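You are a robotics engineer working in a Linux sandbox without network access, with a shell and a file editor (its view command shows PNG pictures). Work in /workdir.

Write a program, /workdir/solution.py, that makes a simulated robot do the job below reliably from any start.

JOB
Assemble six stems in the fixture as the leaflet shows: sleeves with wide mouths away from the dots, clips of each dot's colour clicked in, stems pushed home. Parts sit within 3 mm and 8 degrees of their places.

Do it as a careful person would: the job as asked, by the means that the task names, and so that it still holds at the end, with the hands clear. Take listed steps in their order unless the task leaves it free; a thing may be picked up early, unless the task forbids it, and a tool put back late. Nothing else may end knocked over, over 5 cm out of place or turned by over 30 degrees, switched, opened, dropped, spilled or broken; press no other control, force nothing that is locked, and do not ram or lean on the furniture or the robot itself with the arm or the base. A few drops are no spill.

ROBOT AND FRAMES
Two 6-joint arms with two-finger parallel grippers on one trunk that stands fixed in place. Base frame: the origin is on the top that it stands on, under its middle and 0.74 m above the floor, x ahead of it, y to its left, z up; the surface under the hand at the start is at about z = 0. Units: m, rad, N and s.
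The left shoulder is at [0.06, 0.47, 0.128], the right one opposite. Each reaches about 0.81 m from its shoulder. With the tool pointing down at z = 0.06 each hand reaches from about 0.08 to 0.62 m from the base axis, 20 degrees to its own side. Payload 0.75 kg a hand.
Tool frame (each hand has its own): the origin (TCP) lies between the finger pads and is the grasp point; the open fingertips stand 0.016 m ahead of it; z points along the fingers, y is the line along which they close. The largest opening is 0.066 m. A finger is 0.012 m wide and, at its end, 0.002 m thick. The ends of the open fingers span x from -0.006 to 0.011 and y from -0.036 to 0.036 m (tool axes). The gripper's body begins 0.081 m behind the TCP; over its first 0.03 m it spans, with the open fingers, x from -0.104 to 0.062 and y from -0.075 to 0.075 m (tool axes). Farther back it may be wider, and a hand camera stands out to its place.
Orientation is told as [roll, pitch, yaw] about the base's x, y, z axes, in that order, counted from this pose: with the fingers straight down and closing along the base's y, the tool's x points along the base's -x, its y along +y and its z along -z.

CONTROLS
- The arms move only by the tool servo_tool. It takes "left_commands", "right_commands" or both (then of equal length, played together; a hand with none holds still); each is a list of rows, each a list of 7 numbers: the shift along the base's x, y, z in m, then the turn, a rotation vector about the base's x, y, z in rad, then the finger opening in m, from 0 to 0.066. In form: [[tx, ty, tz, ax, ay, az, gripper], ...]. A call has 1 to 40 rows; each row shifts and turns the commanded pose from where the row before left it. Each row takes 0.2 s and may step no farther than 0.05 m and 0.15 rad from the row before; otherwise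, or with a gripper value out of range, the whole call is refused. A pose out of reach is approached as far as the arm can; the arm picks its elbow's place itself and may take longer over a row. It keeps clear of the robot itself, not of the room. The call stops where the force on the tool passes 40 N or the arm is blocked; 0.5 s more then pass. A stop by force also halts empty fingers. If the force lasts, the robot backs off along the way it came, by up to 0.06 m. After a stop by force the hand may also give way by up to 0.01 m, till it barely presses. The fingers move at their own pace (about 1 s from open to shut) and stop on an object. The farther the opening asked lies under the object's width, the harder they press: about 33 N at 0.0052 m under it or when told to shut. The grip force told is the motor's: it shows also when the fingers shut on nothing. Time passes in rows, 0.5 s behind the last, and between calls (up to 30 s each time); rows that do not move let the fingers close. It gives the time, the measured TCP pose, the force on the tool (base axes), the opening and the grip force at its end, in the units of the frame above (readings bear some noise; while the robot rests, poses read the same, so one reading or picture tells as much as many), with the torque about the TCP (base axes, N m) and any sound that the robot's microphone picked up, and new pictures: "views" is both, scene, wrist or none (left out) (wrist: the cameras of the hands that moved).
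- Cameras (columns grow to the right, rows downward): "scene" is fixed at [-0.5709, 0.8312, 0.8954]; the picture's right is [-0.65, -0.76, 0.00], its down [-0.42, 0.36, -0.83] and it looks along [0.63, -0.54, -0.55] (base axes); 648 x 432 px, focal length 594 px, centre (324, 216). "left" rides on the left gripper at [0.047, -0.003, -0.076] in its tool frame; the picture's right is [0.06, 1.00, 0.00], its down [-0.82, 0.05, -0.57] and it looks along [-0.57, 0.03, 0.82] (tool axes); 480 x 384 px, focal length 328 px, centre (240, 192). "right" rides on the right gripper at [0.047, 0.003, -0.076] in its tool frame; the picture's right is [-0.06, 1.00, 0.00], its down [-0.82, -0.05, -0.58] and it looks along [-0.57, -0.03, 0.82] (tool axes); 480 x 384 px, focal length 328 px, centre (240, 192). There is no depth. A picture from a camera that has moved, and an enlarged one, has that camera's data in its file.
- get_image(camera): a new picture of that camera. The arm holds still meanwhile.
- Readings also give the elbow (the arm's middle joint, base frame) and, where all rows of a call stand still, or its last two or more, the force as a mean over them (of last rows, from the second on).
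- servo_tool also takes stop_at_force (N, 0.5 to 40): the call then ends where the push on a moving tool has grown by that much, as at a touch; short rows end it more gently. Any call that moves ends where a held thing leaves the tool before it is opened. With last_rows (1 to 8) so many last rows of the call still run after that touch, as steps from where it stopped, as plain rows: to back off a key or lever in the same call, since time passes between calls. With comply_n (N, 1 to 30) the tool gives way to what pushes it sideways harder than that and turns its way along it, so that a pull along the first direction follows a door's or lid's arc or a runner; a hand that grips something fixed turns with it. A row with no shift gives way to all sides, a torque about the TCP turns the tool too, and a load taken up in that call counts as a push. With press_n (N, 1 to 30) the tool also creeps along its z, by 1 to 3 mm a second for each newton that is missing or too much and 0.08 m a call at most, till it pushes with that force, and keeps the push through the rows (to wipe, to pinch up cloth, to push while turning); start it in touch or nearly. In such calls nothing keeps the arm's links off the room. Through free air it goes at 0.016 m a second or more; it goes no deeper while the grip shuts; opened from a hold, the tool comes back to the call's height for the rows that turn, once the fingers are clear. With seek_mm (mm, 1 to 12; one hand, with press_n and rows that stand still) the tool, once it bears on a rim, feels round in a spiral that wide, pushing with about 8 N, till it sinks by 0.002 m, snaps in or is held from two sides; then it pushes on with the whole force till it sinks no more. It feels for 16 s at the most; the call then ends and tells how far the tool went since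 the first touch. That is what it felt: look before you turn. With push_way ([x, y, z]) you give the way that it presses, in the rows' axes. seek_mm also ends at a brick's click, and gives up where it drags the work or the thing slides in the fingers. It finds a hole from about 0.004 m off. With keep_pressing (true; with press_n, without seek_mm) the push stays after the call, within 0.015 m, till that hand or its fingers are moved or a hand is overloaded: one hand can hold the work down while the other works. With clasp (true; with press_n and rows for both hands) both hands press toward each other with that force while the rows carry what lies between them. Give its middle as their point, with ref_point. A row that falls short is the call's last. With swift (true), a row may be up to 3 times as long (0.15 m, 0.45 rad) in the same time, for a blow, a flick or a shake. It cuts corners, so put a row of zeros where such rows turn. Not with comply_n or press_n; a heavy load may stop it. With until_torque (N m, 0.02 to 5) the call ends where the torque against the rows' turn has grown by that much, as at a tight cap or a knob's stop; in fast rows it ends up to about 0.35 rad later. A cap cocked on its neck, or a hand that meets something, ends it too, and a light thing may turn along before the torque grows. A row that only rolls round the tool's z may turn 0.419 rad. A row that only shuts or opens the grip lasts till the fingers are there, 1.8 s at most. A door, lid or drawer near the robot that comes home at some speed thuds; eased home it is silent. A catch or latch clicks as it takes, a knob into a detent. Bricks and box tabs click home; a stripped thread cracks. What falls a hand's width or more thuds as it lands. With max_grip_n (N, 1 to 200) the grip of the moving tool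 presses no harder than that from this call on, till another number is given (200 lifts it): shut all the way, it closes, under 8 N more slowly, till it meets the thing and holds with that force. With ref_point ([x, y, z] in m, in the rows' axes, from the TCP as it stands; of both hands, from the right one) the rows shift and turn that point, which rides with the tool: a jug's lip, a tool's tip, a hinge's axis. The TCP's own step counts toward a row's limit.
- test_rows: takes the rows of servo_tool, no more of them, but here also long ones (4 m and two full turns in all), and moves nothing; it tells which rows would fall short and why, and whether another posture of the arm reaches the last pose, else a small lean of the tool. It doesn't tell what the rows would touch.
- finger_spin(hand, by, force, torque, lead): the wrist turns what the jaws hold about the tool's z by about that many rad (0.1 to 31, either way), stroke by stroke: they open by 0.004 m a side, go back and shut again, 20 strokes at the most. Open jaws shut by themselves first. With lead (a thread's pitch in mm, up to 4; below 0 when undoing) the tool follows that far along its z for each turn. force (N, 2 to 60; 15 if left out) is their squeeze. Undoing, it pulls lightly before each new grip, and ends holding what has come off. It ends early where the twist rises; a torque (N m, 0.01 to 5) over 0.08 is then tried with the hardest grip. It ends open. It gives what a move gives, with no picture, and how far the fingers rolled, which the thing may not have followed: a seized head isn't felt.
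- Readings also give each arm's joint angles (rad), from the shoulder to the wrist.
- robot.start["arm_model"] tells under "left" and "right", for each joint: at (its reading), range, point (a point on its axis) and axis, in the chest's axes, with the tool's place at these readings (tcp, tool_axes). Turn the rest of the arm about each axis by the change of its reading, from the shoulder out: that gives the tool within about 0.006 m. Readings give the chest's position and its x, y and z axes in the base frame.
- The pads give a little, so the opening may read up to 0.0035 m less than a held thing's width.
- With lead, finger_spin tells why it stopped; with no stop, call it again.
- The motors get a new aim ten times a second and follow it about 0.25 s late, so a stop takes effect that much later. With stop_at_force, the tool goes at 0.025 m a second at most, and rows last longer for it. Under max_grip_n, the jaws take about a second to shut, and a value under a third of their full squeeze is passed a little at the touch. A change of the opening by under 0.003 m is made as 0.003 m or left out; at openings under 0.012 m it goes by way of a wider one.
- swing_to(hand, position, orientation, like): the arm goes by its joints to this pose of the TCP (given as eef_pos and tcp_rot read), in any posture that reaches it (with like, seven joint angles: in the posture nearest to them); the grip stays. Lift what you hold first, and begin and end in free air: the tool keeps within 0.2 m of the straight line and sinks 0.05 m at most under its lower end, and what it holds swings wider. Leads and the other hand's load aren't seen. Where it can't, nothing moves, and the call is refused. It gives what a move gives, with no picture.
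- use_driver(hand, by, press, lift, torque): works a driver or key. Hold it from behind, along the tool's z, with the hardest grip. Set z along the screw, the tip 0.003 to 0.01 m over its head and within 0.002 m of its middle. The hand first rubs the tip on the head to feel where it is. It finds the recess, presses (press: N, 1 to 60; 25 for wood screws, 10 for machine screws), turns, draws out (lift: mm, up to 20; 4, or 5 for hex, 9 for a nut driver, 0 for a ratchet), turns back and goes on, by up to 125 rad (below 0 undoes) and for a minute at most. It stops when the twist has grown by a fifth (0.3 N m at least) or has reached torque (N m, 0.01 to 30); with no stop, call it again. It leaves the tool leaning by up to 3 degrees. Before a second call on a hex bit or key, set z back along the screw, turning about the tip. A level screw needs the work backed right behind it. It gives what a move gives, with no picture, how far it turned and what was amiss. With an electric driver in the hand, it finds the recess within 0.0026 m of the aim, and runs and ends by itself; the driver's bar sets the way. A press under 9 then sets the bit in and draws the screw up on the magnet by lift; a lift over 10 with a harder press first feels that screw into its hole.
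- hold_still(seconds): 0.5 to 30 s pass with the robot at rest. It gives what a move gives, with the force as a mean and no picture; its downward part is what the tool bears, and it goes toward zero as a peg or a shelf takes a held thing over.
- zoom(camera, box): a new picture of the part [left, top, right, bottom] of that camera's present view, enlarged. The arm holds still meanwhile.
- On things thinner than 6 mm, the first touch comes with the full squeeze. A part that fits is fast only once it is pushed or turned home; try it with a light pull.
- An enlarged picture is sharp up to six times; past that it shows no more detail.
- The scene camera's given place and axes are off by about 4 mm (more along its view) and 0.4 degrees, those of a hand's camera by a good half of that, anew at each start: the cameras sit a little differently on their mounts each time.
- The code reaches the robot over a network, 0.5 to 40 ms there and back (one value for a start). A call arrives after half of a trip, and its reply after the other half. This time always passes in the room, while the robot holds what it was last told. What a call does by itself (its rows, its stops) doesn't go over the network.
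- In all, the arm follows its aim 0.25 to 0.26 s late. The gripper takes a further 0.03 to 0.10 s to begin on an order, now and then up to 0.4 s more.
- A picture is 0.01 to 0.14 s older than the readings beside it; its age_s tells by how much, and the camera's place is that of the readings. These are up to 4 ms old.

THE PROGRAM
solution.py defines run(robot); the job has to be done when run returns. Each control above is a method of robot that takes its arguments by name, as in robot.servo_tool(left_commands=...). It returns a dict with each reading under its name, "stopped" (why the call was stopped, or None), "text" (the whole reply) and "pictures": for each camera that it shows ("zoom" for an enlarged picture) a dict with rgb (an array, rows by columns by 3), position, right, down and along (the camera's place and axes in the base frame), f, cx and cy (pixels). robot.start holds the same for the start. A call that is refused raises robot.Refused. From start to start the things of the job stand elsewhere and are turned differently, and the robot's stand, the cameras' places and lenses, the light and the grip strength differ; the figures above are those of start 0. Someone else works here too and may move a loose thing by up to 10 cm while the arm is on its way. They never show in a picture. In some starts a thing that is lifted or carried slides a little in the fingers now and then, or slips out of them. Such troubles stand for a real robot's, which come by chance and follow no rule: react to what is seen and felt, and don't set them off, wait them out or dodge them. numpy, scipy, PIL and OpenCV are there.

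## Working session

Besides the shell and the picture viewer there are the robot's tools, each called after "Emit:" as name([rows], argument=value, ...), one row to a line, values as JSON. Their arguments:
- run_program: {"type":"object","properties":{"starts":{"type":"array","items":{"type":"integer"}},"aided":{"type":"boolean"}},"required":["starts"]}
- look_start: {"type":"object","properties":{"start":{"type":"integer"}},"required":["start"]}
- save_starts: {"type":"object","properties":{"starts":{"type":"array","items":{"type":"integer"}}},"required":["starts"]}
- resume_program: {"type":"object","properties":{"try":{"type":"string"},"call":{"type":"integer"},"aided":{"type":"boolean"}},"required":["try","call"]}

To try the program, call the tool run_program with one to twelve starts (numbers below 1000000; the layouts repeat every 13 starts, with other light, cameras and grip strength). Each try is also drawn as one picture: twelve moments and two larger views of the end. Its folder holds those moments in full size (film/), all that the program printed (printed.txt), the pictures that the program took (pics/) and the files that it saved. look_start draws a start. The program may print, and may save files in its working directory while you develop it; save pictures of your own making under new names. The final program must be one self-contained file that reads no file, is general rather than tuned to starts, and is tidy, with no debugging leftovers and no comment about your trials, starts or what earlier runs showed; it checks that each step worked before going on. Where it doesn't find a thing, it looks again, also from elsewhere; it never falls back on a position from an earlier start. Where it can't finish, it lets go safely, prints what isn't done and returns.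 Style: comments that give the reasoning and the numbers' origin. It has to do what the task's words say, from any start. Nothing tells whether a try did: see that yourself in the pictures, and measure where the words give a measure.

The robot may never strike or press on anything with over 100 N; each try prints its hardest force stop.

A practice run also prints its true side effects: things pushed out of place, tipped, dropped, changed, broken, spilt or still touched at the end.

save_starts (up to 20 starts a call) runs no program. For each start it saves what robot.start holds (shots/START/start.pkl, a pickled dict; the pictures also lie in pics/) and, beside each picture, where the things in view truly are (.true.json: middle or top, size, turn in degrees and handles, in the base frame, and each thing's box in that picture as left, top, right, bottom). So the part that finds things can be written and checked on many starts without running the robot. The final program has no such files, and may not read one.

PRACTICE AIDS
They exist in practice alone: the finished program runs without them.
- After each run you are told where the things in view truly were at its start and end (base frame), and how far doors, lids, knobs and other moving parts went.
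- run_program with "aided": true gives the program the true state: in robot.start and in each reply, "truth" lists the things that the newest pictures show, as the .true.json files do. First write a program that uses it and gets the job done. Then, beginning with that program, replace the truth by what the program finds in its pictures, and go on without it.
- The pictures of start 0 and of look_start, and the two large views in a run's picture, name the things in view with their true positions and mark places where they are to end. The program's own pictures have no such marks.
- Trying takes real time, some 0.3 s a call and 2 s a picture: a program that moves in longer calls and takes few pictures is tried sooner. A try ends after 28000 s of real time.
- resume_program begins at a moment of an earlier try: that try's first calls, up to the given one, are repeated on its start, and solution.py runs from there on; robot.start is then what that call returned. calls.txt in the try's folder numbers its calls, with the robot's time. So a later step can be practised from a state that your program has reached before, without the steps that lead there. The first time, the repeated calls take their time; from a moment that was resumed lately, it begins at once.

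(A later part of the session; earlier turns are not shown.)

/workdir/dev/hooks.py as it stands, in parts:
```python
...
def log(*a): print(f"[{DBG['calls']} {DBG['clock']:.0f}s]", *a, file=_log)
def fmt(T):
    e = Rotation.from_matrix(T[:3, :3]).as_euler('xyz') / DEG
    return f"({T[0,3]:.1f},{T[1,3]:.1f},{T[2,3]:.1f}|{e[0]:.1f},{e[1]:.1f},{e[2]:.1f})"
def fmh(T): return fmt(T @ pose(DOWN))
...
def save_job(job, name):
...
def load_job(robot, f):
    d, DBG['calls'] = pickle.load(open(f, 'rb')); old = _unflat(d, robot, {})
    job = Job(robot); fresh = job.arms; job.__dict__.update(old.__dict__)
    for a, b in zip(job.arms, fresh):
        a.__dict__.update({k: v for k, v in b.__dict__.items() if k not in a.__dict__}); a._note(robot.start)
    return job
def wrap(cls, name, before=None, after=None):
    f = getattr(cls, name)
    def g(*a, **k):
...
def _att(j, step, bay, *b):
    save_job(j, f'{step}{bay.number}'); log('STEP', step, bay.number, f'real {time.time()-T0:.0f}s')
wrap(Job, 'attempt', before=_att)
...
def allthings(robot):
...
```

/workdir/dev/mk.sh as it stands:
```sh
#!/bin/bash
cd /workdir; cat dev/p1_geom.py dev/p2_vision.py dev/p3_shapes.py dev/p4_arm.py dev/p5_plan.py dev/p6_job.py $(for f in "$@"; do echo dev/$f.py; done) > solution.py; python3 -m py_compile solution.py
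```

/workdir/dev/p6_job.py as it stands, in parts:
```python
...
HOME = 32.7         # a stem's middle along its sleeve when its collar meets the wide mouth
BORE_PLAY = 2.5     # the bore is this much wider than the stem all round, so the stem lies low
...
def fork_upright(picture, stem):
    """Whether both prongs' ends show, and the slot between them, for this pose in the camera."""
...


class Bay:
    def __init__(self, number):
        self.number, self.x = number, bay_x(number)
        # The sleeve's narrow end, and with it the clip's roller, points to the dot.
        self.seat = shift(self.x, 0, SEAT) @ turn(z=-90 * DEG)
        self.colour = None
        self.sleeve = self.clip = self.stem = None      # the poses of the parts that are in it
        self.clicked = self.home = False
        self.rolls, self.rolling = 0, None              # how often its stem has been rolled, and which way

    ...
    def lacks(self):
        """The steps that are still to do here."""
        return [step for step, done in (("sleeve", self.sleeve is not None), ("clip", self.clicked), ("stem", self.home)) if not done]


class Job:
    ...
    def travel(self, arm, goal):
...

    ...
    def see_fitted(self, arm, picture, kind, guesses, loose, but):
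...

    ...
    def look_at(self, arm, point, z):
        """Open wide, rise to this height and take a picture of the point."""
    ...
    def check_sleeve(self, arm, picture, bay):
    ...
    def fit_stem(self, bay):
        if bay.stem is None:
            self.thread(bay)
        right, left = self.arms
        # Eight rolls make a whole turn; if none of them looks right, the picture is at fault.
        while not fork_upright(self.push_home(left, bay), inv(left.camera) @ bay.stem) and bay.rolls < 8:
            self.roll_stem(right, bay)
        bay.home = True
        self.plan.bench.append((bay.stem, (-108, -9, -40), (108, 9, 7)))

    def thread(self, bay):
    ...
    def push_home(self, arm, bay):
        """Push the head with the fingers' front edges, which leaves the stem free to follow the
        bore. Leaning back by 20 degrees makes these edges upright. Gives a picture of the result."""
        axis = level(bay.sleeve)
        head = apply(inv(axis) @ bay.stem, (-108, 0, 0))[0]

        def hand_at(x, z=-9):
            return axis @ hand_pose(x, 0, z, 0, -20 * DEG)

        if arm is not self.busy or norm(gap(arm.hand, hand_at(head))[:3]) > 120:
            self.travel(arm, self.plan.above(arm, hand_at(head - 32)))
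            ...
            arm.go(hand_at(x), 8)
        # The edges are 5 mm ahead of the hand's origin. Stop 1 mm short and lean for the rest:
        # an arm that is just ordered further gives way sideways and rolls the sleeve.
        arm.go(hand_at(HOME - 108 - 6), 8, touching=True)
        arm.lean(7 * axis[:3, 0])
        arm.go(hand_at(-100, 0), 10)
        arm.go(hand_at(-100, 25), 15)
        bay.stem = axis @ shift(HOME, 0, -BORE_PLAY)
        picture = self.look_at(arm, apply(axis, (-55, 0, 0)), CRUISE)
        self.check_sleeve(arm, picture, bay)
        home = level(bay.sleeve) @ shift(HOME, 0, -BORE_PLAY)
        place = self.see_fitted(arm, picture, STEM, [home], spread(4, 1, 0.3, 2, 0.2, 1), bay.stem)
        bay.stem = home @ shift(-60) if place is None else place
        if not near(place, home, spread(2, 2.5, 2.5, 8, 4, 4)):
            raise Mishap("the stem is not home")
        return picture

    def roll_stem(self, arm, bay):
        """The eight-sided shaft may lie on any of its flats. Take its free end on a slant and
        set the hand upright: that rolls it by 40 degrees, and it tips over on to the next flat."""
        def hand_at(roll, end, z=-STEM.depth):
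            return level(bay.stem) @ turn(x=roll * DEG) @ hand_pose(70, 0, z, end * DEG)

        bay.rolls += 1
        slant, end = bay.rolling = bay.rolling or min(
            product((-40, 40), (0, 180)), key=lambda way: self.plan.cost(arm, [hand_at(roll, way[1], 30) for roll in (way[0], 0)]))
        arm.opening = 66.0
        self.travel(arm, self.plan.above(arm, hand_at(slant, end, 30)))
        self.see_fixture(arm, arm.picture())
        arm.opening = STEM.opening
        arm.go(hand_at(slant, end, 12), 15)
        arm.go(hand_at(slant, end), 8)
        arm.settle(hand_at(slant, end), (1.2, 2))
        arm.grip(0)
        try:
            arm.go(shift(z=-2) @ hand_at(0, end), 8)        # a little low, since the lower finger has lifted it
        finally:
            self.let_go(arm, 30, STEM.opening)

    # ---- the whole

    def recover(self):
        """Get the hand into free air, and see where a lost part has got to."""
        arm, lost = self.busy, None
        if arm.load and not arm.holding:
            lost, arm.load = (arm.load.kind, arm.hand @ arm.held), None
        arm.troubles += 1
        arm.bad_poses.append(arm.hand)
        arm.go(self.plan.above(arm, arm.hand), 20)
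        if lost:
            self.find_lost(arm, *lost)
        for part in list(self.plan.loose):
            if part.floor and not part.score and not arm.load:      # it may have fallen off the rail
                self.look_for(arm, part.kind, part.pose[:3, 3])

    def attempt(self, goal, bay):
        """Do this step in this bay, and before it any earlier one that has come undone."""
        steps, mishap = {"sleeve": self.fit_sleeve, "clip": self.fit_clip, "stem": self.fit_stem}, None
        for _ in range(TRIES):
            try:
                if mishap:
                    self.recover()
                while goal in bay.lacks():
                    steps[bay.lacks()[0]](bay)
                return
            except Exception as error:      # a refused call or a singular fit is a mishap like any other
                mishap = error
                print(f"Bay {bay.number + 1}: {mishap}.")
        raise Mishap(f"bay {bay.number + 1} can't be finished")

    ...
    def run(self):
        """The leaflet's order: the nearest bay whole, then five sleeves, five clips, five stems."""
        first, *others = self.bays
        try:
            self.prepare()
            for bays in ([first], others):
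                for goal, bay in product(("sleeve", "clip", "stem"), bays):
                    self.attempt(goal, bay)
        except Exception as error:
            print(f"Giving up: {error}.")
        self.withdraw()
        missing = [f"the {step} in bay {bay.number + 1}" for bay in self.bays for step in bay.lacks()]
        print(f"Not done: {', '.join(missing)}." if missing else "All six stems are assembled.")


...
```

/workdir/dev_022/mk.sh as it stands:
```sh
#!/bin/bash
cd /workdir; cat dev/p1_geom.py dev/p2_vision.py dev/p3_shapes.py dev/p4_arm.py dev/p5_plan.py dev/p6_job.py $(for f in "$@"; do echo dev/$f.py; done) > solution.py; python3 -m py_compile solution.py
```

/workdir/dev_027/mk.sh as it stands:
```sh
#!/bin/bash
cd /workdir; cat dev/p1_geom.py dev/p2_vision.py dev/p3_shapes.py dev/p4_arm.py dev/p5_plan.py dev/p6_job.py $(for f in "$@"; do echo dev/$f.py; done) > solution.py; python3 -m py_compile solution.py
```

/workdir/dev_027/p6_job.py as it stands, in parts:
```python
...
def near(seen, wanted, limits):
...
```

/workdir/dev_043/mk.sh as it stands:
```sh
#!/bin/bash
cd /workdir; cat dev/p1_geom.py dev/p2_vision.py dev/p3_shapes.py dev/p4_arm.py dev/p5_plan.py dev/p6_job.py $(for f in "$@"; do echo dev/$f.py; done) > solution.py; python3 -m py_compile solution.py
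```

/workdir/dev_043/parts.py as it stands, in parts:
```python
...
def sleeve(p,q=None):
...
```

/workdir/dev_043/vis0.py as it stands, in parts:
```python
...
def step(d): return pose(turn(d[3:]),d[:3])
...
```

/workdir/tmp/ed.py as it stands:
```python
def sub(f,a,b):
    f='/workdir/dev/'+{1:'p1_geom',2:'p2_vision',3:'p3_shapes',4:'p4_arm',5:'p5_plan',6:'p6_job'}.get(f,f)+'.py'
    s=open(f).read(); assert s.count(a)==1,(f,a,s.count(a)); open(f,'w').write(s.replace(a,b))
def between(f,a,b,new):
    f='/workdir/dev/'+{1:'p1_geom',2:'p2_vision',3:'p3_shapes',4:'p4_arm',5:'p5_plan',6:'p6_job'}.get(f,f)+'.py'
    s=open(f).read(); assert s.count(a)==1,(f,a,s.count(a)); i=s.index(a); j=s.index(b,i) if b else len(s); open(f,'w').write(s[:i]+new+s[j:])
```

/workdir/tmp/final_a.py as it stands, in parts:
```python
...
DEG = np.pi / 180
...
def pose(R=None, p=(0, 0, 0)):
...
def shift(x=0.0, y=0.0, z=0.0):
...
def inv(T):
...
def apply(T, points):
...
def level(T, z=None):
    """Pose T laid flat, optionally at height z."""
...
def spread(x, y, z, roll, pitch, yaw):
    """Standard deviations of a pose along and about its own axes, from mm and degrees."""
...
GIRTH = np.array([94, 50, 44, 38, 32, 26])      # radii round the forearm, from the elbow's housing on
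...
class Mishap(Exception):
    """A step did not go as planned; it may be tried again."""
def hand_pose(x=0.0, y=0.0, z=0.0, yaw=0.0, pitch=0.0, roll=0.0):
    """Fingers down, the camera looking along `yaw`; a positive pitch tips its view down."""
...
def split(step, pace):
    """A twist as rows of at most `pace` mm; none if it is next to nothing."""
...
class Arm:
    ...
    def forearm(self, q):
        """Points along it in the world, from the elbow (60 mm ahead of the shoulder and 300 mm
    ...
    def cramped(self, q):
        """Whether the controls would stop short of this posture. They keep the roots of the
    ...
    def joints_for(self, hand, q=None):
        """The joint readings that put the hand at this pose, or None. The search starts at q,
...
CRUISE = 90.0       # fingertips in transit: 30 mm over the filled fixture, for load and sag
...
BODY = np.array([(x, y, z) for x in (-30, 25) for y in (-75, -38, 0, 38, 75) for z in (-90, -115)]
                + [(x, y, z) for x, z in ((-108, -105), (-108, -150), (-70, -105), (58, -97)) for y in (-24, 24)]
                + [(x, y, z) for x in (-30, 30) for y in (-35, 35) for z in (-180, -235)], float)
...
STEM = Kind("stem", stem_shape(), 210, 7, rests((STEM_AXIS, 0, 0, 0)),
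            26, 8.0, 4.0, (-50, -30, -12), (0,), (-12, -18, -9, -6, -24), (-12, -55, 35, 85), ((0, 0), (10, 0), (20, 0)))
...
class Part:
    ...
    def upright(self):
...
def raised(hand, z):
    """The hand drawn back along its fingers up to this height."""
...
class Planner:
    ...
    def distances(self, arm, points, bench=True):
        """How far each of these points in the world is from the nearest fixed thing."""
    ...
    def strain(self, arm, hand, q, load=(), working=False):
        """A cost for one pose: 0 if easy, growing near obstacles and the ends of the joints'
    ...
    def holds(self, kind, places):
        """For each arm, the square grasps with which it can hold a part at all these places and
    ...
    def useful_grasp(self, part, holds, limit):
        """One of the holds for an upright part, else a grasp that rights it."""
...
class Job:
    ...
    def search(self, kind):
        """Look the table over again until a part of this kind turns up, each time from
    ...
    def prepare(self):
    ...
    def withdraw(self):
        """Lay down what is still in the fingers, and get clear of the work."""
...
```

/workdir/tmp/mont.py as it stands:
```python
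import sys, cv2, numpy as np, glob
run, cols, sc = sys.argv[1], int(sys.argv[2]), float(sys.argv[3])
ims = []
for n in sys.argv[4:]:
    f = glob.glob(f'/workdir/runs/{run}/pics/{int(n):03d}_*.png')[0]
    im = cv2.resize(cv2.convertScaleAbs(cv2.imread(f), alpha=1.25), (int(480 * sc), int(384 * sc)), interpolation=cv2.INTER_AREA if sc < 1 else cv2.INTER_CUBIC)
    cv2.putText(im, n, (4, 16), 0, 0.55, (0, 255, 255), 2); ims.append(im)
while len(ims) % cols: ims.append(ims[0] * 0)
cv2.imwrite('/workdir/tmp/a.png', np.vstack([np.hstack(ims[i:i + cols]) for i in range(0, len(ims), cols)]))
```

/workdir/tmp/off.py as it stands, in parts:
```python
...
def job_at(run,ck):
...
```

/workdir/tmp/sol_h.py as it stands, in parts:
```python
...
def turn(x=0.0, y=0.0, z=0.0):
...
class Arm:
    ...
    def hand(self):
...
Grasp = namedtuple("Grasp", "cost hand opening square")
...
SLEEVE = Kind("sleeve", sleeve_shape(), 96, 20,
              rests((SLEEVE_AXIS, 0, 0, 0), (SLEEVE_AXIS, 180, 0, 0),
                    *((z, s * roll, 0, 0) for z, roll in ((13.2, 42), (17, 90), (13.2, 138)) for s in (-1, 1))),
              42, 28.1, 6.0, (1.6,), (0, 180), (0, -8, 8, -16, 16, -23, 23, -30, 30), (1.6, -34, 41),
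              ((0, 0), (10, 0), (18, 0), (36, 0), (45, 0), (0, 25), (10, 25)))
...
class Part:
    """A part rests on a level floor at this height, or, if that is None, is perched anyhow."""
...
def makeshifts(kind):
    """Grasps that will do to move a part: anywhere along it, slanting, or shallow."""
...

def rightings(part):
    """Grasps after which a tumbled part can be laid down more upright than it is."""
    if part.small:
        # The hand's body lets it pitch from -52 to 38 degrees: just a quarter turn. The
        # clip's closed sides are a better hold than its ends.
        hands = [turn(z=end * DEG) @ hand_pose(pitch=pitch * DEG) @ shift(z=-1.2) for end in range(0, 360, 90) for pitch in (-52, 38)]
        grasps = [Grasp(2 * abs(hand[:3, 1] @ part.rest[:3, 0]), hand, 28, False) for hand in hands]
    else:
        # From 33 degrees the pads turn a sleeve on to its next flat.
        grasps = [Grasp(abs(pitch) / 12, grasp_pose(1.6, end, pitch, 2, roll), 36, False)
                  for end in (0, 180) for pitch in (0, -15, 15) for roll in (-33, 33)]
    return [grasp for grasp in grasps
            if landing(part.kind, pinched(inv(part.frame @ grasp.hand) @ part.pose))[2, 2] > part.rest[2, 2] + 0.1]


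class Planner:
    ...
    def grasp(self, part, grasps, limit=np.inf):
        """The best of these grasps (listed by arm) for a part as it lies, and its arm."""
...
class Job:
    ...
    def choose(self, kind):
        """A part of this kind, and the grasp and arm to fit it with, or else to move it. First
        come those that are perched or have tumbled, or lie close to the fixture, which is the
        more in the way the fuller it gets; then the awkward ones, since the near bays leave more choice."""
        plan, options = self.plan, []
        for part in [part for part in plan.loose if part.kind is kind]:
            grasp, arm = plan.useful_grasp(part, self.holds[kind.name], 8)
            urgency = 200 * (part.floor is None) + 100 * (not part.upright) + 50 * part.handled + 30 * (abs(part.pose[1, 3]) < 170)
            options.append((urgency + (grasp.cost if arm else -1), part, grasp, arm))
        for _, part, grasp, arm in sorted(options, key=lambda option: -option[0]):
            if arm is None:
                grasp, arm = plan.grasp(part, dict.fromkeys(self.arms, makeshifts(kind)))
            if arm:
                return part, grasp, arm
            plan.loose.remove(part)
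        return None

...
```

View /workdir/tmp/a.png

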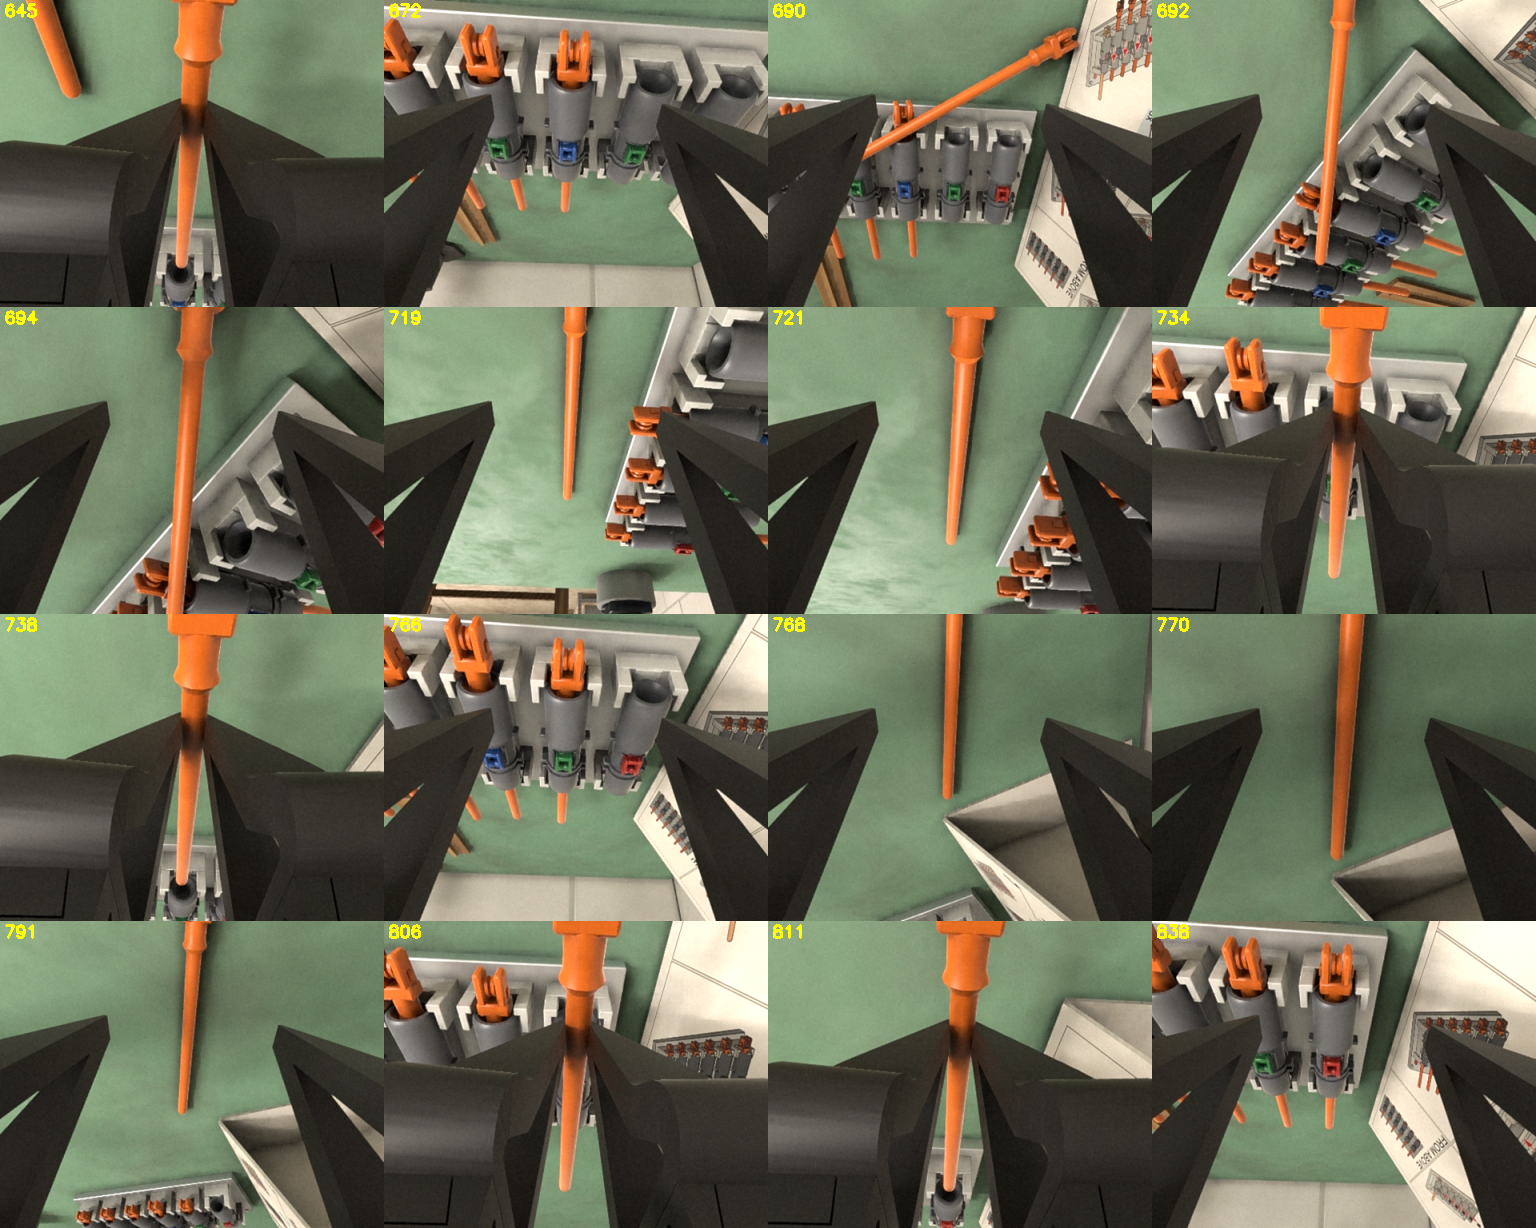

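```bash
cd /workdir; cat > tmp/e.py <<'EOF'
import sys; sys.path.insert(0,'/workdir/tmp')
from ed import *
sub(6, "        self.clicked = self.home = False\n", "        self.clicked = self.home = self.checked = False\n")
sub(6, """        return [step for step, done in (("sleeve", self.sleeve is not None), ("clip", self.clicked), ("stem", self.home)) if not done]
""", """        steps = {"sleeve": self.sleeve is not None, "clip": self.clicked, "stem": self.home, "last check": self.checked}
        return [step for step, done in steps.items() if not done]
""")
between(6, "        # Eight rolls make a whole turn;", "        bay.home = True", '''        self.push_home(left, bay)
        while not self.check_stem(left, bay):
            self.roll_stem(right, bay)
            self.push_home(left, bay)
''')
sub(6, " makes these edges upright. Gives a picture of the result.", " makes these edges upright.")
between(6, "        picture = self.look_at(arm, apply(axis, (-55, 0, 0)), CRUISE)", "    def roll_stem", '''
    def check_stem(self, arm, bay):
        """Make sure that the stem is home in a seated sleeve. False if it needs rolling."""
        picture = self.look_at(arm, apply(bay.sleeve, (-55, 0, 0)), CRUISE)
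        self.check_sleeve(arm, picture, bay)
        home = level(bay.sleeve) @ shift(HOME, 0, -BORE_PLAY)
        place = self.see_fitted(arm, picture, STEM, [home], spread(4, 1, 0.3, 2, 0.2, 1), bay.stem)
        bay.stem = home @ shift(-60) if place is None else place
        if not near(place, home, spread(2, 2.5, 2.5, 8, 4, 4)):
            bay.home = False
            raise Mishap("the stem is not home")
        # Eight rolls make a whole turn; if none of them has looked right, the pictures are at fault.
        return fork_upright(picture, inv(arm.camera) @ place) or bay.rolls >= 8

''')
sub(6, """    # ---- the whole

""", '''    # ---- the whole

    def look_over(self, bay):
        arm = self.arms[1]
        self.travel(arm, level(bay.sleeve, CRUISE) @ hand_pose(-75, pitch=-20 * DEG))
        bay.home = bay.checked = self.check_stem(arm, bay)

''')
sub(6, """        steps, mishap = {"sleeve": self.fit_sleeve, "clip": self.fit_clip, "stem": self.fit_stem}, None
""", """        steps = {"sleeve": self.fit_sleeve, "clip": self.fit_clip, "stem": self.fit_stem, "last check": self.look_over}
        mishap = None
""")
sub(6, """                    steps[bay.lacks()[0]](bay)
""", """                    step = bay.lacks()[0]
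                    for other in self.bays:
                        other.checked &= step == "last check"
                    steps[step](bay)
""")
sub(6, """                    self.attempt(goal, bay)
        except""", """                    self.attempt(goal, bay)
            # Work in one bay may disturb another, so all are looked over, and again after a repair.
            for bay in self.bays[::-1] * 3:
                self.attempt("last check", bay)
        except""")
sub('hooks', "save_job(j, f'{step}{bay.number}'); log(", "(step in bay.lacks()) and save_job(j, f'{step.split()[-1]}{bay.number}'); (step in bay.lacks()) and log(")
sub('hooks', "    return job\n", "    for b in job.bays: b.__dict__.update({k: v for k, v in Bay(b.number).__dict__.items() if k not in b.__dict__})\n    return job\n")
EOF
python3 tmp/e.py; sed -n '/def fit_stem/,/def thread/p;/^        bay.stem = axis @ shift(HOME/,/def roll_stem/p' dev/p6_job.py; cat tmp/off.py
```

```text
    def fit_stem(self, bay):
        if bay.stem is None:
            self.thread(bay)
        right, left = self.arms
        self.push_home(left, bay)
        while not self.check_stem(left, bay):
            self.roll_stem(right, bay)
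            self.push_home(left, bay)
        bay.home = True
        self.plan.bench.append((bay.stem, (-108, -9, -40), (108, 9, 7)))

    def thread(self, bay):
        bay.stem = axis @ shift(HOME, 0, -BORE_PLAY)

    def check_stem(self, arm, bay):
        """Make sure that the stem is home in a seated sleeve. False if it needs rolling."""
        picture = self.look_at(arm, apply(bay.sleeve, (-55, 0, 0)), CRUISE)
        self.check_sleeve(arm, picture, bay)
        home = level(bay.sleeve) @ shift(HOME, 0, -BORE_PLAY)
        place = self.see_fitted(arm, picture, STEM, [home], spread(4, 1, 0.3, 2, 0.2, 1), bay.stem)
        bay.stem = home @ shift(-60) if place is None else place
        if not near(place, home, spread(2, 2.5, 2.5, 8, 4, 4)):
            bay.home = False
            raise Mishap("the stem is not home")
        # Eight rolls make a whole turn; if none of them has looked right, the pictures are at fault.
        return fork_upright(picture, inv(arm.camera) @ place) or bay.rolls >= 8

    def roll_stem(self, arm, bay):
import sys,pickle,os; os.chdir('/workdir/tmp'); sys.path.insert(0,'/workdir/tmp')
from sol_h import *
class Fake:
    class Refused(Exception): pass
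def job_at(run,ck):
    import glob; r=glob.glob(f'/workdir/runs/{run}*')[0]; f=Fake(); f.start=pickle.load(open(r+'/start.pkl','rb')); return load_job(f,f'{r}/ck/{ck}.pkl')
Fake.test_rows=lambda s,**k: dict(text='every row is in reach')
```

```bash
cd /workdir; ls runs/056_start216/pics/*.png | sed 's/.*\///;s/.png//' | awk -F_ '$1>195 && $1<380' | tr '\n' ' '; python3 tmp/mont.py 056_start216 3 0.8 $(ls runs/056_start216/pics/*right.png | sed 's/.*\///;s/_.*//' | awk '$1>205' | head -6)
```

```text
202_left 206_right 208_right 229_right 232_right 240_right 251_right 253_right 255_right 264_right 276_right 279_right 281_right 291_right 303_right 305_right 307_right 316_right 327_right 330_right 332_right 336_right 339_right 341_right 343_right 345_right 347_right 350_right 352_right 354_right 356_right 359_right 361_right 364_right 366_right 368_right 370_right 373_right 375_right 378_right 
```

View /workdir/tmp/a.png

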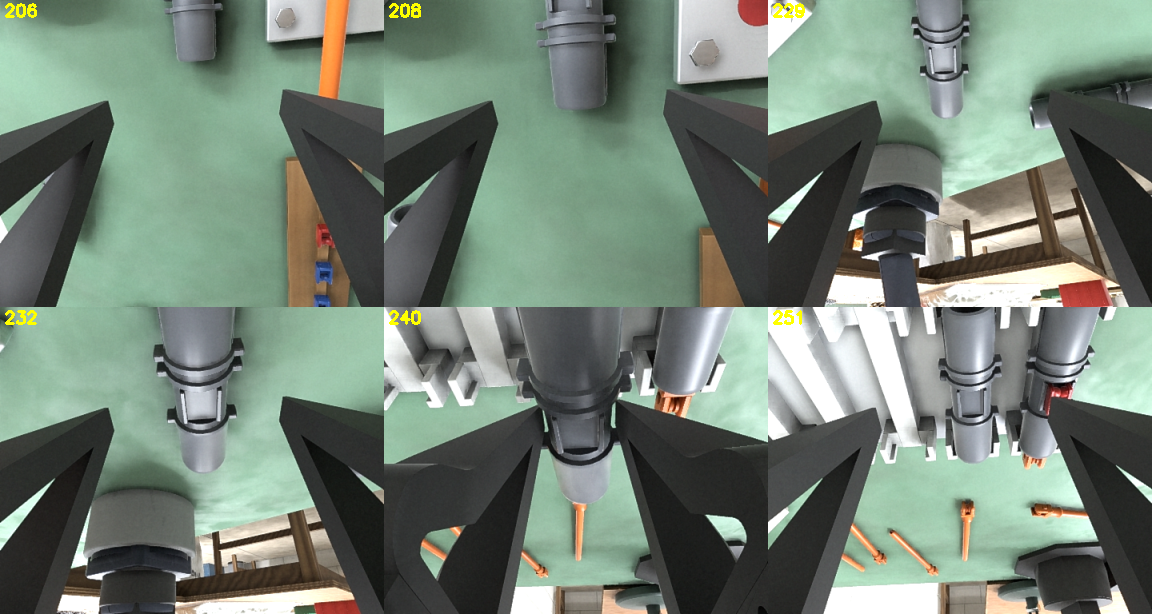

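```bash
cd /workdir; python3 tmp/mont.py 056_start216 4 0.7 330 332 336 339 341 343 345 347
```

```text
(no output)
```

View /workdir/tmp/a.png

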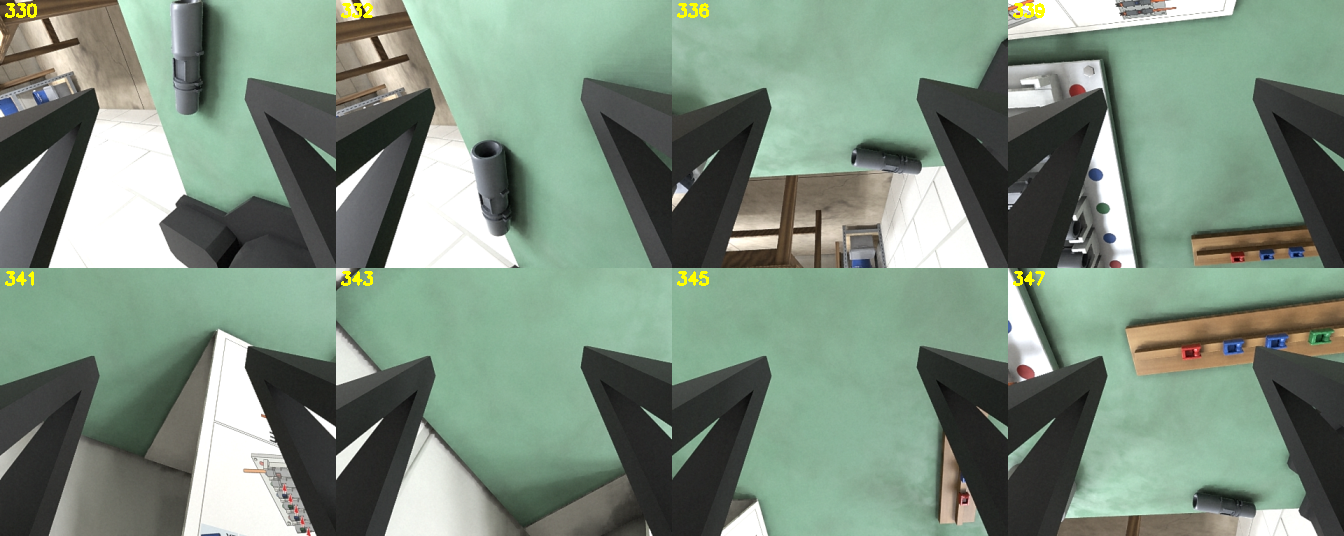

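```bash
cd /workdir; python3 - <<'EOF'
import glob,re
for f in sorted(glob.glob('runs/04[0-9]_*/log.txt')+glob.glob('runs/05*/log.txt')):
    L=[l for l in open(f) if re.search('CHOSE|MISHAP|STEP',l)]
    out=[]
    for i,l in enumerate(L):
        m=re.search(r"CHOSE \('sleeve', '\(([-\d.]+),([-\d.]+),([-\d.]+)\|([-\d.]+),[-\d.]+,([-\d.]+)\)', '(\w+)', ([\d.]+), '\(([^|]*)\|([-\d.]+),([-\d.]+),([-\d.]+)\)', '(\w+)'",l)
        if m and abs(float(m[9]))>30 and m[4]=='0.0':
            nxt=L[i+1] if i+1<len(L) else ''
            out.append(f"({float(m[1]):.0f},{float(m[2]):.0f},{float(m[5]):.0f}) r{m[9]} p{m[10]} -> "+(nxt.split('MISHAP')[1].strip()[4:24] if 'MISHAP' in nxt else 'ok'))
    if out: print(f.split('/')[1],out)
EOF
```

```text
040_start4 ['(-315,-274,99) r36.0 p0.0 -> ok']
040_start8 ['(-329,-214,-111) r45.0 p0.0 -> ok']
042_start111 ['(-318,-237,74) r-36.0 p0.0 -> ok']
043_start119 ['(-307,-227,57) r36.9 p12.1 -> ok']
043_start121 ['(-315,-280,95) r45.0 p0.0 -> ok']
043_start125 ['(-330,-220,-112) r45.0 p0.0 -> ok']
045_start127 ['(164,-167,93) r-36.9 p12.1 -> ok']
045_start134 ['(-316,-279,99) r45.0 p0.0 -> right arm was stoppe', '(-317,-272,98) r-36.0 p0.0 -> ok', '(-318,-274,97) r-45.0 p0.0 -> right arm was stoppe', '(-319,-274,97) r45.0 p0.0 -> right arm was stoppe', '(-318,-272,98) r46.0 p-10.5 -> right arm was stoppe', '(-317,-271,97) r-36.0 p0.0 -> ok', '(-317,-274,98) r-46.0 p-10.5 -> right arm was stoppe', '(-317,-275,97) r46.0 p10.5 -> right arm was stoppe', '(-317,-272,98) r-36.0 p0.0 -> right arm did not ge', '(-318,-274,98) r45.0 p0.0 -> right arm was stoppe', '(-318,-272,97) r-36.0 p0.0 -> right arm did not ge', '(-317,-274,98) r-45.0 p0.0 -> right arm was stoppe', '(-320,-274,96) r46.0 p-10.5 -> right arm was stoppe', '(-318,-272,98) r-46.0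 p-10.5 -> right arm was stoppe']
045_start137 ['(-319,-239,74) r-36.0 p0.0 -> ok']
047_start134 ['(-316,-279,99) r45.0 p0.0 -> ok']
049_start138 ['(-329,-215,-111) r-45.0 p0.0 -> ok']
049_start147 ['(-315,-275,98) r45.0 p0.0 -> ok']
049_start150 ['(-318,-239,75) r-36.0 p0.0 -> ok']
054_start151 ['(-329,-214,-111) r45.0 p0.0 -> ok']
054_start160 ['(-313,-274,98) r45.0 p0.0 -> sleeve has slipped o', '(-338,-272,98) r46.0 p-10.5 -> sleeve has slipped o', '(-337,-269,102) r46.0 p-10.5 -> ok']
```

```bash
cd /workdir; cat > tmp/e.py <<'EOF'
import sys; sys.path.insert(0,'/workdir/tmp')
from ed import *
sub(5, '''def rightings(part):''', '''def lug_grasps(part):
    """Far behind an arm's swing a sleeve is reached only with the hand nearly level, and then no
    finger gets under it. But the pair of lugs on its near side can be pinched lengthwise."""
    lugs = apply(inv(part.frame) @ part.pose, [(19.25, side * 14.5, 0) for side in (-1, 1)])
    return [Grasp(2 - pitch / 8, hand_pose(x, y, z - 2, -np.sign(y) * 90 * DEG, pitch * DEG), 26, False)
            for (x, y, z), pitch in product(lugs, (-42, -48, -54, -58)) if part.kind is SLEEVE and abs(y) > 9 and z > -1]


def rightings(part):''')
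sub(6, "dict.fromkeys(self.arms, makeshifts(kind))", "dict.fromkeys(self.arms, makeshifts(kind) + lug_grasps(part))")
EOF
python3 tmp/e.py; dev/mk.sh hooks; cp solution.py tmp/sol_h.py; cat > tmp/lug.py <<'EOF'
from off import *
j=job_at('054_start151','sleeve0'); a=j.arms[0]; pl=j.plan
pl.loose=[]
for yaw in (-111,98,74,45,130):
  print('yaw',yaw)
  for y in (-150,-180,-213,-245,-281,-320):
    row=[]
    for x in (30,0,-25,-50,-70):
        part=Part(SLEEVE, a.base@shift(x,y,12.5)@turn(z=yaw*DEG),0); pl.loose=[part]
        g,arm=pl.grasp(part,{a:lug_grasps(part)}); g2,arm2=pl.grasp(part,{a:makeshifts(SLEEVE)})
        row.append(f"{g.cost:4.0f}{'' if not arm else '@%.0f'%(np.arccos(-g.hand[2,2])/DEG):4s}/{g2.cost:4.0f}")
    print(y,' | '.join(row).replace('inf','  -'),flush=True)
EOF
cd tmp; time python3 lug.py
```

```text
yaw -111
-150    7@42 /  10 |    7@42 /  16 |   10@48 /   - |   15@58 /   - |    -    /   -
-180    7@42 /  10 |    7@42 /  15 |    8@48 /  20 |   13@54 /   - |    -    /   -
-213    8@42 /  11 |   11@48 /  13 |   11@48 /  18 |   12@54 /   - |   16@58 /   -
-245    -    /  11 |    -    /  12 |    -    /  17 |    -    /   - |    -    /   -
-281    -    /   9 |    -    /  13 |    -    /  15 |    -    /  22 |    -    /   -
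-320    -    /   8 |    -    /  14 |    -    /  16 |    -    /  21 |    -    /   -
yaw 98
-150    7@42 /  11 |    9@48 /  14 |   13@54 /  20 |    -    /   - |    -    /   -
-180    7@42 /  10 |    8@48 /  13 |   12@54 /  20 |    -    /   - |    -    /   -
-213    7@42 /  10 |    8@42 /  12 |   10@48 /  19 |   15@58 /  24 |    -    /   -
-245    7@42 /  10 |    7@42 /  11 |    8@48 /  17 |   13@54 /  24 |    -    /   -
-281    7@42 /  10 |    7@42 /  11 |    8@48 /  16 |   11@54 /  24 |   16@58 /   -
-320   11@48 /  11 |    -    /  14 |    -    /  19 |    -    /   - |    -    /   -
yaw 74
-150    7@42 /  10 |    7@42 /  16 |    9@48 /   - |   13@54 /   - |    -    /   -
-180    7@42 /  10 |    7@42 /  16 |    8@48 /  19 |   12@54 /   - |    -    /   -
-213    7@42 /  10 |    7@42 /  13 |    8@42 /  17 |   11@54 /   - |   15@58 /   -
-245    7@42 /  11 |    7@42 /  12 |    8@48 /  18 |    8@48 /   - |   12@54 /   -
-281    -    /  11 |    -    /  12 |    -    /  18 |    -    /  24 |    -    /   -
-320    -    /  10 |    -    /  14 |    -    /  16 |    -    /  21 |    -    /   -
yaw 45
-150    9@48 /   9 |   11@48 /  11 |   13@54 /  15 |    -    /   - |    -    /   -
-180   11@48 /   7 |   11@54 /  10 |   14@58 /  14 |    -    /  23 |    -    /   -
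-213   11@54 /   7 |   12@54 /   9 |    -    /  12 |    -    /  21 |    -    /   -
-245    -    /   5 |    -    /   9 |    -    /  12 |    -    /  17 |    -    /   -
-281    -    /   5 |    -    /   7 |    -    /  10 |    -    /  14 |    -    /  23
-320    -    /   6 |    -    /   9 |    -    /  10 |    -    /  19 |    -    /  22
yaw 130
-150    -    /   6 |    -    /   8 |    -    /  10 |    -    /  17 |    -    /   -
-180    -    /   6 |    -    /   8 |    -    /  10 |    -    /  13 |    -    /   -
-213   14@54 /   7 |    -    /   9 |    -    /  11 |    -    /  11 |    -    /  22
-245   12@48 /  10 |    -    /  11 |    -    /  11 |    -    /  15 |    -    /   -
-281   11@48 /  11 |    -    /  13 |    -    /  15 |    -    /  22 |    -    /   -
-320    9@48 /  12 |   16@58 /  13 |    -    /  20 |    -    /   - |    -    /   -
real	1m51.526s
user	1m51.415s
sys	0m0.093s
```

```bash
cd /workdir/tmp; cat > lug2.py <<'EOF'
from off import *
j=job_at('054_start151','sleeve0'); a=j.arms[0]; pl=j.plan
part=Part(SLEEVE, a.base@shift(-68,-281,12.5)@turn(z=-111*DEG),0); pl.loose=[part]
for spot in (19.25,5,-12.6):
  for skew in (0,10,20):
    for pitch in (-48,-54,-58):
        h=part.frame@hand_pose(spot,14.5,-2,(-90+skew)*DEG,pitch*DEG); row=[]
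        for H in (h,raised(h,55)):
            q=a.joints_for(H)
            if q is None: row.append('none'); continue
            body=apply(H,BODY)
            row.append(f"{q.round(2)} cr {a.cramped(q)} body {pl.distances(a,body).min():.0f} fore {(pl.distances(a,a.forearm(q))-GIRTH).min():.0f} s {pl.strain(a,H,q):.0f}")
        print(spot,skew,pitch,' || '.join(row))
EOF
python3 lug2.py
```

```text
19.25 0 -48 [ 1.34 -0.21  2.95  1.32  0.87 -2.59] cr False body -20 fore 11 s inf || [ 0.9  -0.49  2.87  0.83  1.24 -2.36] cr True body -13 fore -47 s inf
19.25 0 -54 [ 1.21 -0.07  2.97  1.38  0.97 -2.83] cr False body -23 fore 10 s inf || [ 0.7  -0.35  2.87  0.8   1.32 -2.58] cr True body -18 fore -6 s inf
19.25 0 -58 [ 1.13  0.04  2.97  1.39  1.04 -2.98] cr False body -25 fore 17 s inf || [ 0.58 -0.23  2.86  0.76  1.36 -2.71] cr True body -18 fore 18 s inf
19.25 10 -48 [ 1.33 -0.13  2.86  1.16  0.94 -2.62] cr False body -23 fore 29 s inf || [ 0.99 -0.34  2.77  0.8   1.24 -2.44] cr True body 1 fore -13 s inf
19.25 10 -54 [ 1.23 -0.01  2.86  1.21  1.02 -2.8 ] cr False body -26 fore 38 s inf || [ 0.84 -0.21  2.76  0.78  1.32 -2.61] cr True body 2 fore 20 s inf
19.25 10 -58 [ 1.17  0.08  2.86  1.22  1.07 -2.91] cr False body -27 fore 26 s inf || [ 0.75 -0.12  2.74  0.76  1.37 -2.71] cr True body 4 fore 40 s inf
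19.25 20 -48 [ 1.35 -0.06  2.77  1.03  1.   -2.63] cr False body -18 fore 56 s inf || [ 1.09 -0.22  2.67  0.75  1.27 -2.5 ] cr True body 21 fore 17 s inf
19.25 20 -54 [ 1.27  0.05  2.76  1.07  1.07 -2.78] cr False body -20 fore 39 s inf || [ 0.97 -0.1   2.65  0.74  1.35 -2.63] cr True body 12 fore 46 s inf
19.25 20 -58 [ 1.22  0.13  2.76  1.08  1.12 -2.86] cr False body -25 fore 31 s inf || [ 0.89 -0.02  2.62  0.73  1.39 -2.71] cr True body 6 fore 65 s inf
5 0 -48 [ 1.32 -0.17  2.9   1.31  0.87 -2.6 ] cr False body -14 fore 16 s inf || [ 0.94 -0.43  2.83  0.86  1.2  -2.37] cr True body -0 fore -33 s inf
5 0 -54 [ 1.21 -0.04  2.92  1.36  0.97 -2.81] cr False body -18 fore 23 s inf || [ 0.75 -0.29  2.83  0.84  1.29 -2.57] cr True body -10 fore 3 s inf
5 0 -58 [ 1.14  0.06  2.92  1.38  1.04 -2.94] cr False body -25 fore 26 s inf || [ 0.64 -0.19  2.82  0.81  1.34 -2.69] cr True body -14 fore 24 s inf
5 10 -48 [ 1.32 -0.09  2.81  1.15  0.94 -2.61] cr False body -14 fore 43 s inf || [ 1.01 -0.29  2.73  0.81  1.23 -2.44] cr True body 14 fore 0 s inf
5 10 -54 [ 1.23  0.02  2.82  1.2   1.03 -2.78] cr False body -18 fore 39 s inf || [ 0.87 -0.17  2.72  0.8   1.31 -2.6 ] cr True body 12 fore 30 s inf
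5 10 -58 [ 1.17  0.1   2.81  1.21  1.08 -2.88] cr False body -25 fore 26 s inf || [ 0.79 -0.08  2.69  0.78  1.36 -2.69] cr True body 6 fore 48 s inf
5 20 -48 [ 1.34 -0.02  2.72  1.02  1.01 -2.62] cr False body -8 fore 56 s inf || [ 1.09 -0.17  2.62  0.75  1.27 -2.49] cr False body 21 fore 30 s 1
5 20 -54 [ 1.26  0.08  2.72  1.05  1.08 -2.75] cr False body -13 fore 43 s inf || [ 0.98 -0.07  2.6   0.75  1.34 -2.62] cr False body 12 fore 57 s 3
5 20 -58 [ 1.22  0.15  2.71  1.07  1.13 -2.83] cr False body -14 fore 46 s inf || [ 0.91  0.01  2.57  0.74  1.4  -2.69] cr True body 6 fore 67 s inf
-12.6 0 -48 [ 1.31 -0.12  2.85  1.29  0.88 -2.59] cr False body -7 fore 33 s inf || [ 0.97 -0.35  2.78  0.88  1.17 -2.37] cr True body 4 fore -16 s inf
-12.6 0 -54 [ 1.21 -0.    2.86  1.35  0.98 -2.78] cr False body -18 fore 39 s inf || [ 0.8  -0.24  2.78  0.88  1.26 -2.56] cr True body 3 fore 15 s inf
-12.6 0 -58 [ 1.15  0.08  2.86  1.37  1.04 -2.9 ] cr False body -24 fore 26 s inf || [ 0.7  -0.14  2.77  0.85  1.32 -2.67] cr True body 4 fore 34 s inf
-12.6 10 -48 [ 1.31 -0.04  2.75  1.13  0.95 -2.59] cr False body -7 fore 56 s inf || [ 1.03 -0.23  2.67  0.82  1.22 -2.44] cr False body 21 fore 16 s 2
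-12.6 10 -54 [ 1.22  0.06  2.76  1.18  1.04 -2.75] cr False body -13 fore 39 s inf || [ 0.9  -0.12  2.66  0.82  1.3  -2.59] cr True body 12 fore 42 s inf
-12.6 10 -58 [ 1.18  0.13  2.75  1.2   1.09 -2.84] cr False body -14 fore 33 s inf || [ 0.82 -0.04  2.64  0.81  1.35 -2.67] cr True body 6 fore 59 s inf
-12.6 20 -48 [ 1.33  0.02  2.66  1.    1.02 -2.6 ] cr False body 3 fore 57 s inf || [ 1.1  -0.12  2.56  0.76  1.27 -2.48] cr False body 21 fore 45 s 1
-12.6 20 -54 [ 1.26  0.11  2.65  1.04  1.1  -2.73] cr False body 3 fore 61 s inf || [ 1.   -0.02  2.54  0.76  1.35 -2.6 ] cr False body 12 fore 69 s 3
-12.6 20 -58 [ 1.22  0.18  2.65  1.06  1.15 -2.8 ] cr False body 3 fore 63 s inf || [ 0.93  0.05  2.51  0.75  1.4  -2.67] cr False body 12 fore 81 s 3
```

```bash
cd /workdir; cat > dev/x22.py <<'EOF'
def main(robot):
    job = Job(robot)
    job.prepare()
    a = job.arms[0]
    def choose(self, kind):
        part = min((p for p in self.plan.loose if p.kind is SLEEVE and not p.handled or p.kind is SLEEVE and p.handled), key=lambda p: (not p.handled, p.pose[0, 3]))
        grasp, arm = self.plan.useful_grasp(part, self.holds[kind.name], 8)
        if arm is None:
            grasp, arm = self.plan.grasp(part, dict.fromkeys(self.arms, lug_grasps(part)))
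        if arm is None:
            grasp, arm = self.plan.grasp(part, dict.fromkeys(self.arms, makeshifts(kind)))
        log(' CHOSE', fmt(part.pose), arm and (round(grasp.cost, 1), fmh(grasp.hand), grasp.square))
        return arm and (part, grasp, arm)
    Job.choose = choose
    sl = lambda: [t[1:] for t in allthings(robot) if t[0] == 'gresle' and (t[1][0] < 60 or t[1][2] > 20)]
    wrap(Job, 'close_on', after=lambda r, j, p, g, arm: log('TRUTH lifted', arm.width, sl(), 'believed', fmt(inv(arm.base) @ arm.hand @ arm.held)))
    wrap(Job, 'put_down', after=lambda r, j, *b: log('TRUTH put', [t[1:] for t in allthings(robot) if t[0] == 'gresle']))
    job.attempt('sleeve', job.bays[5])
    job.withdraw()
EOF
dev/mk.sh hooks x22
```

```text
(no output)
```

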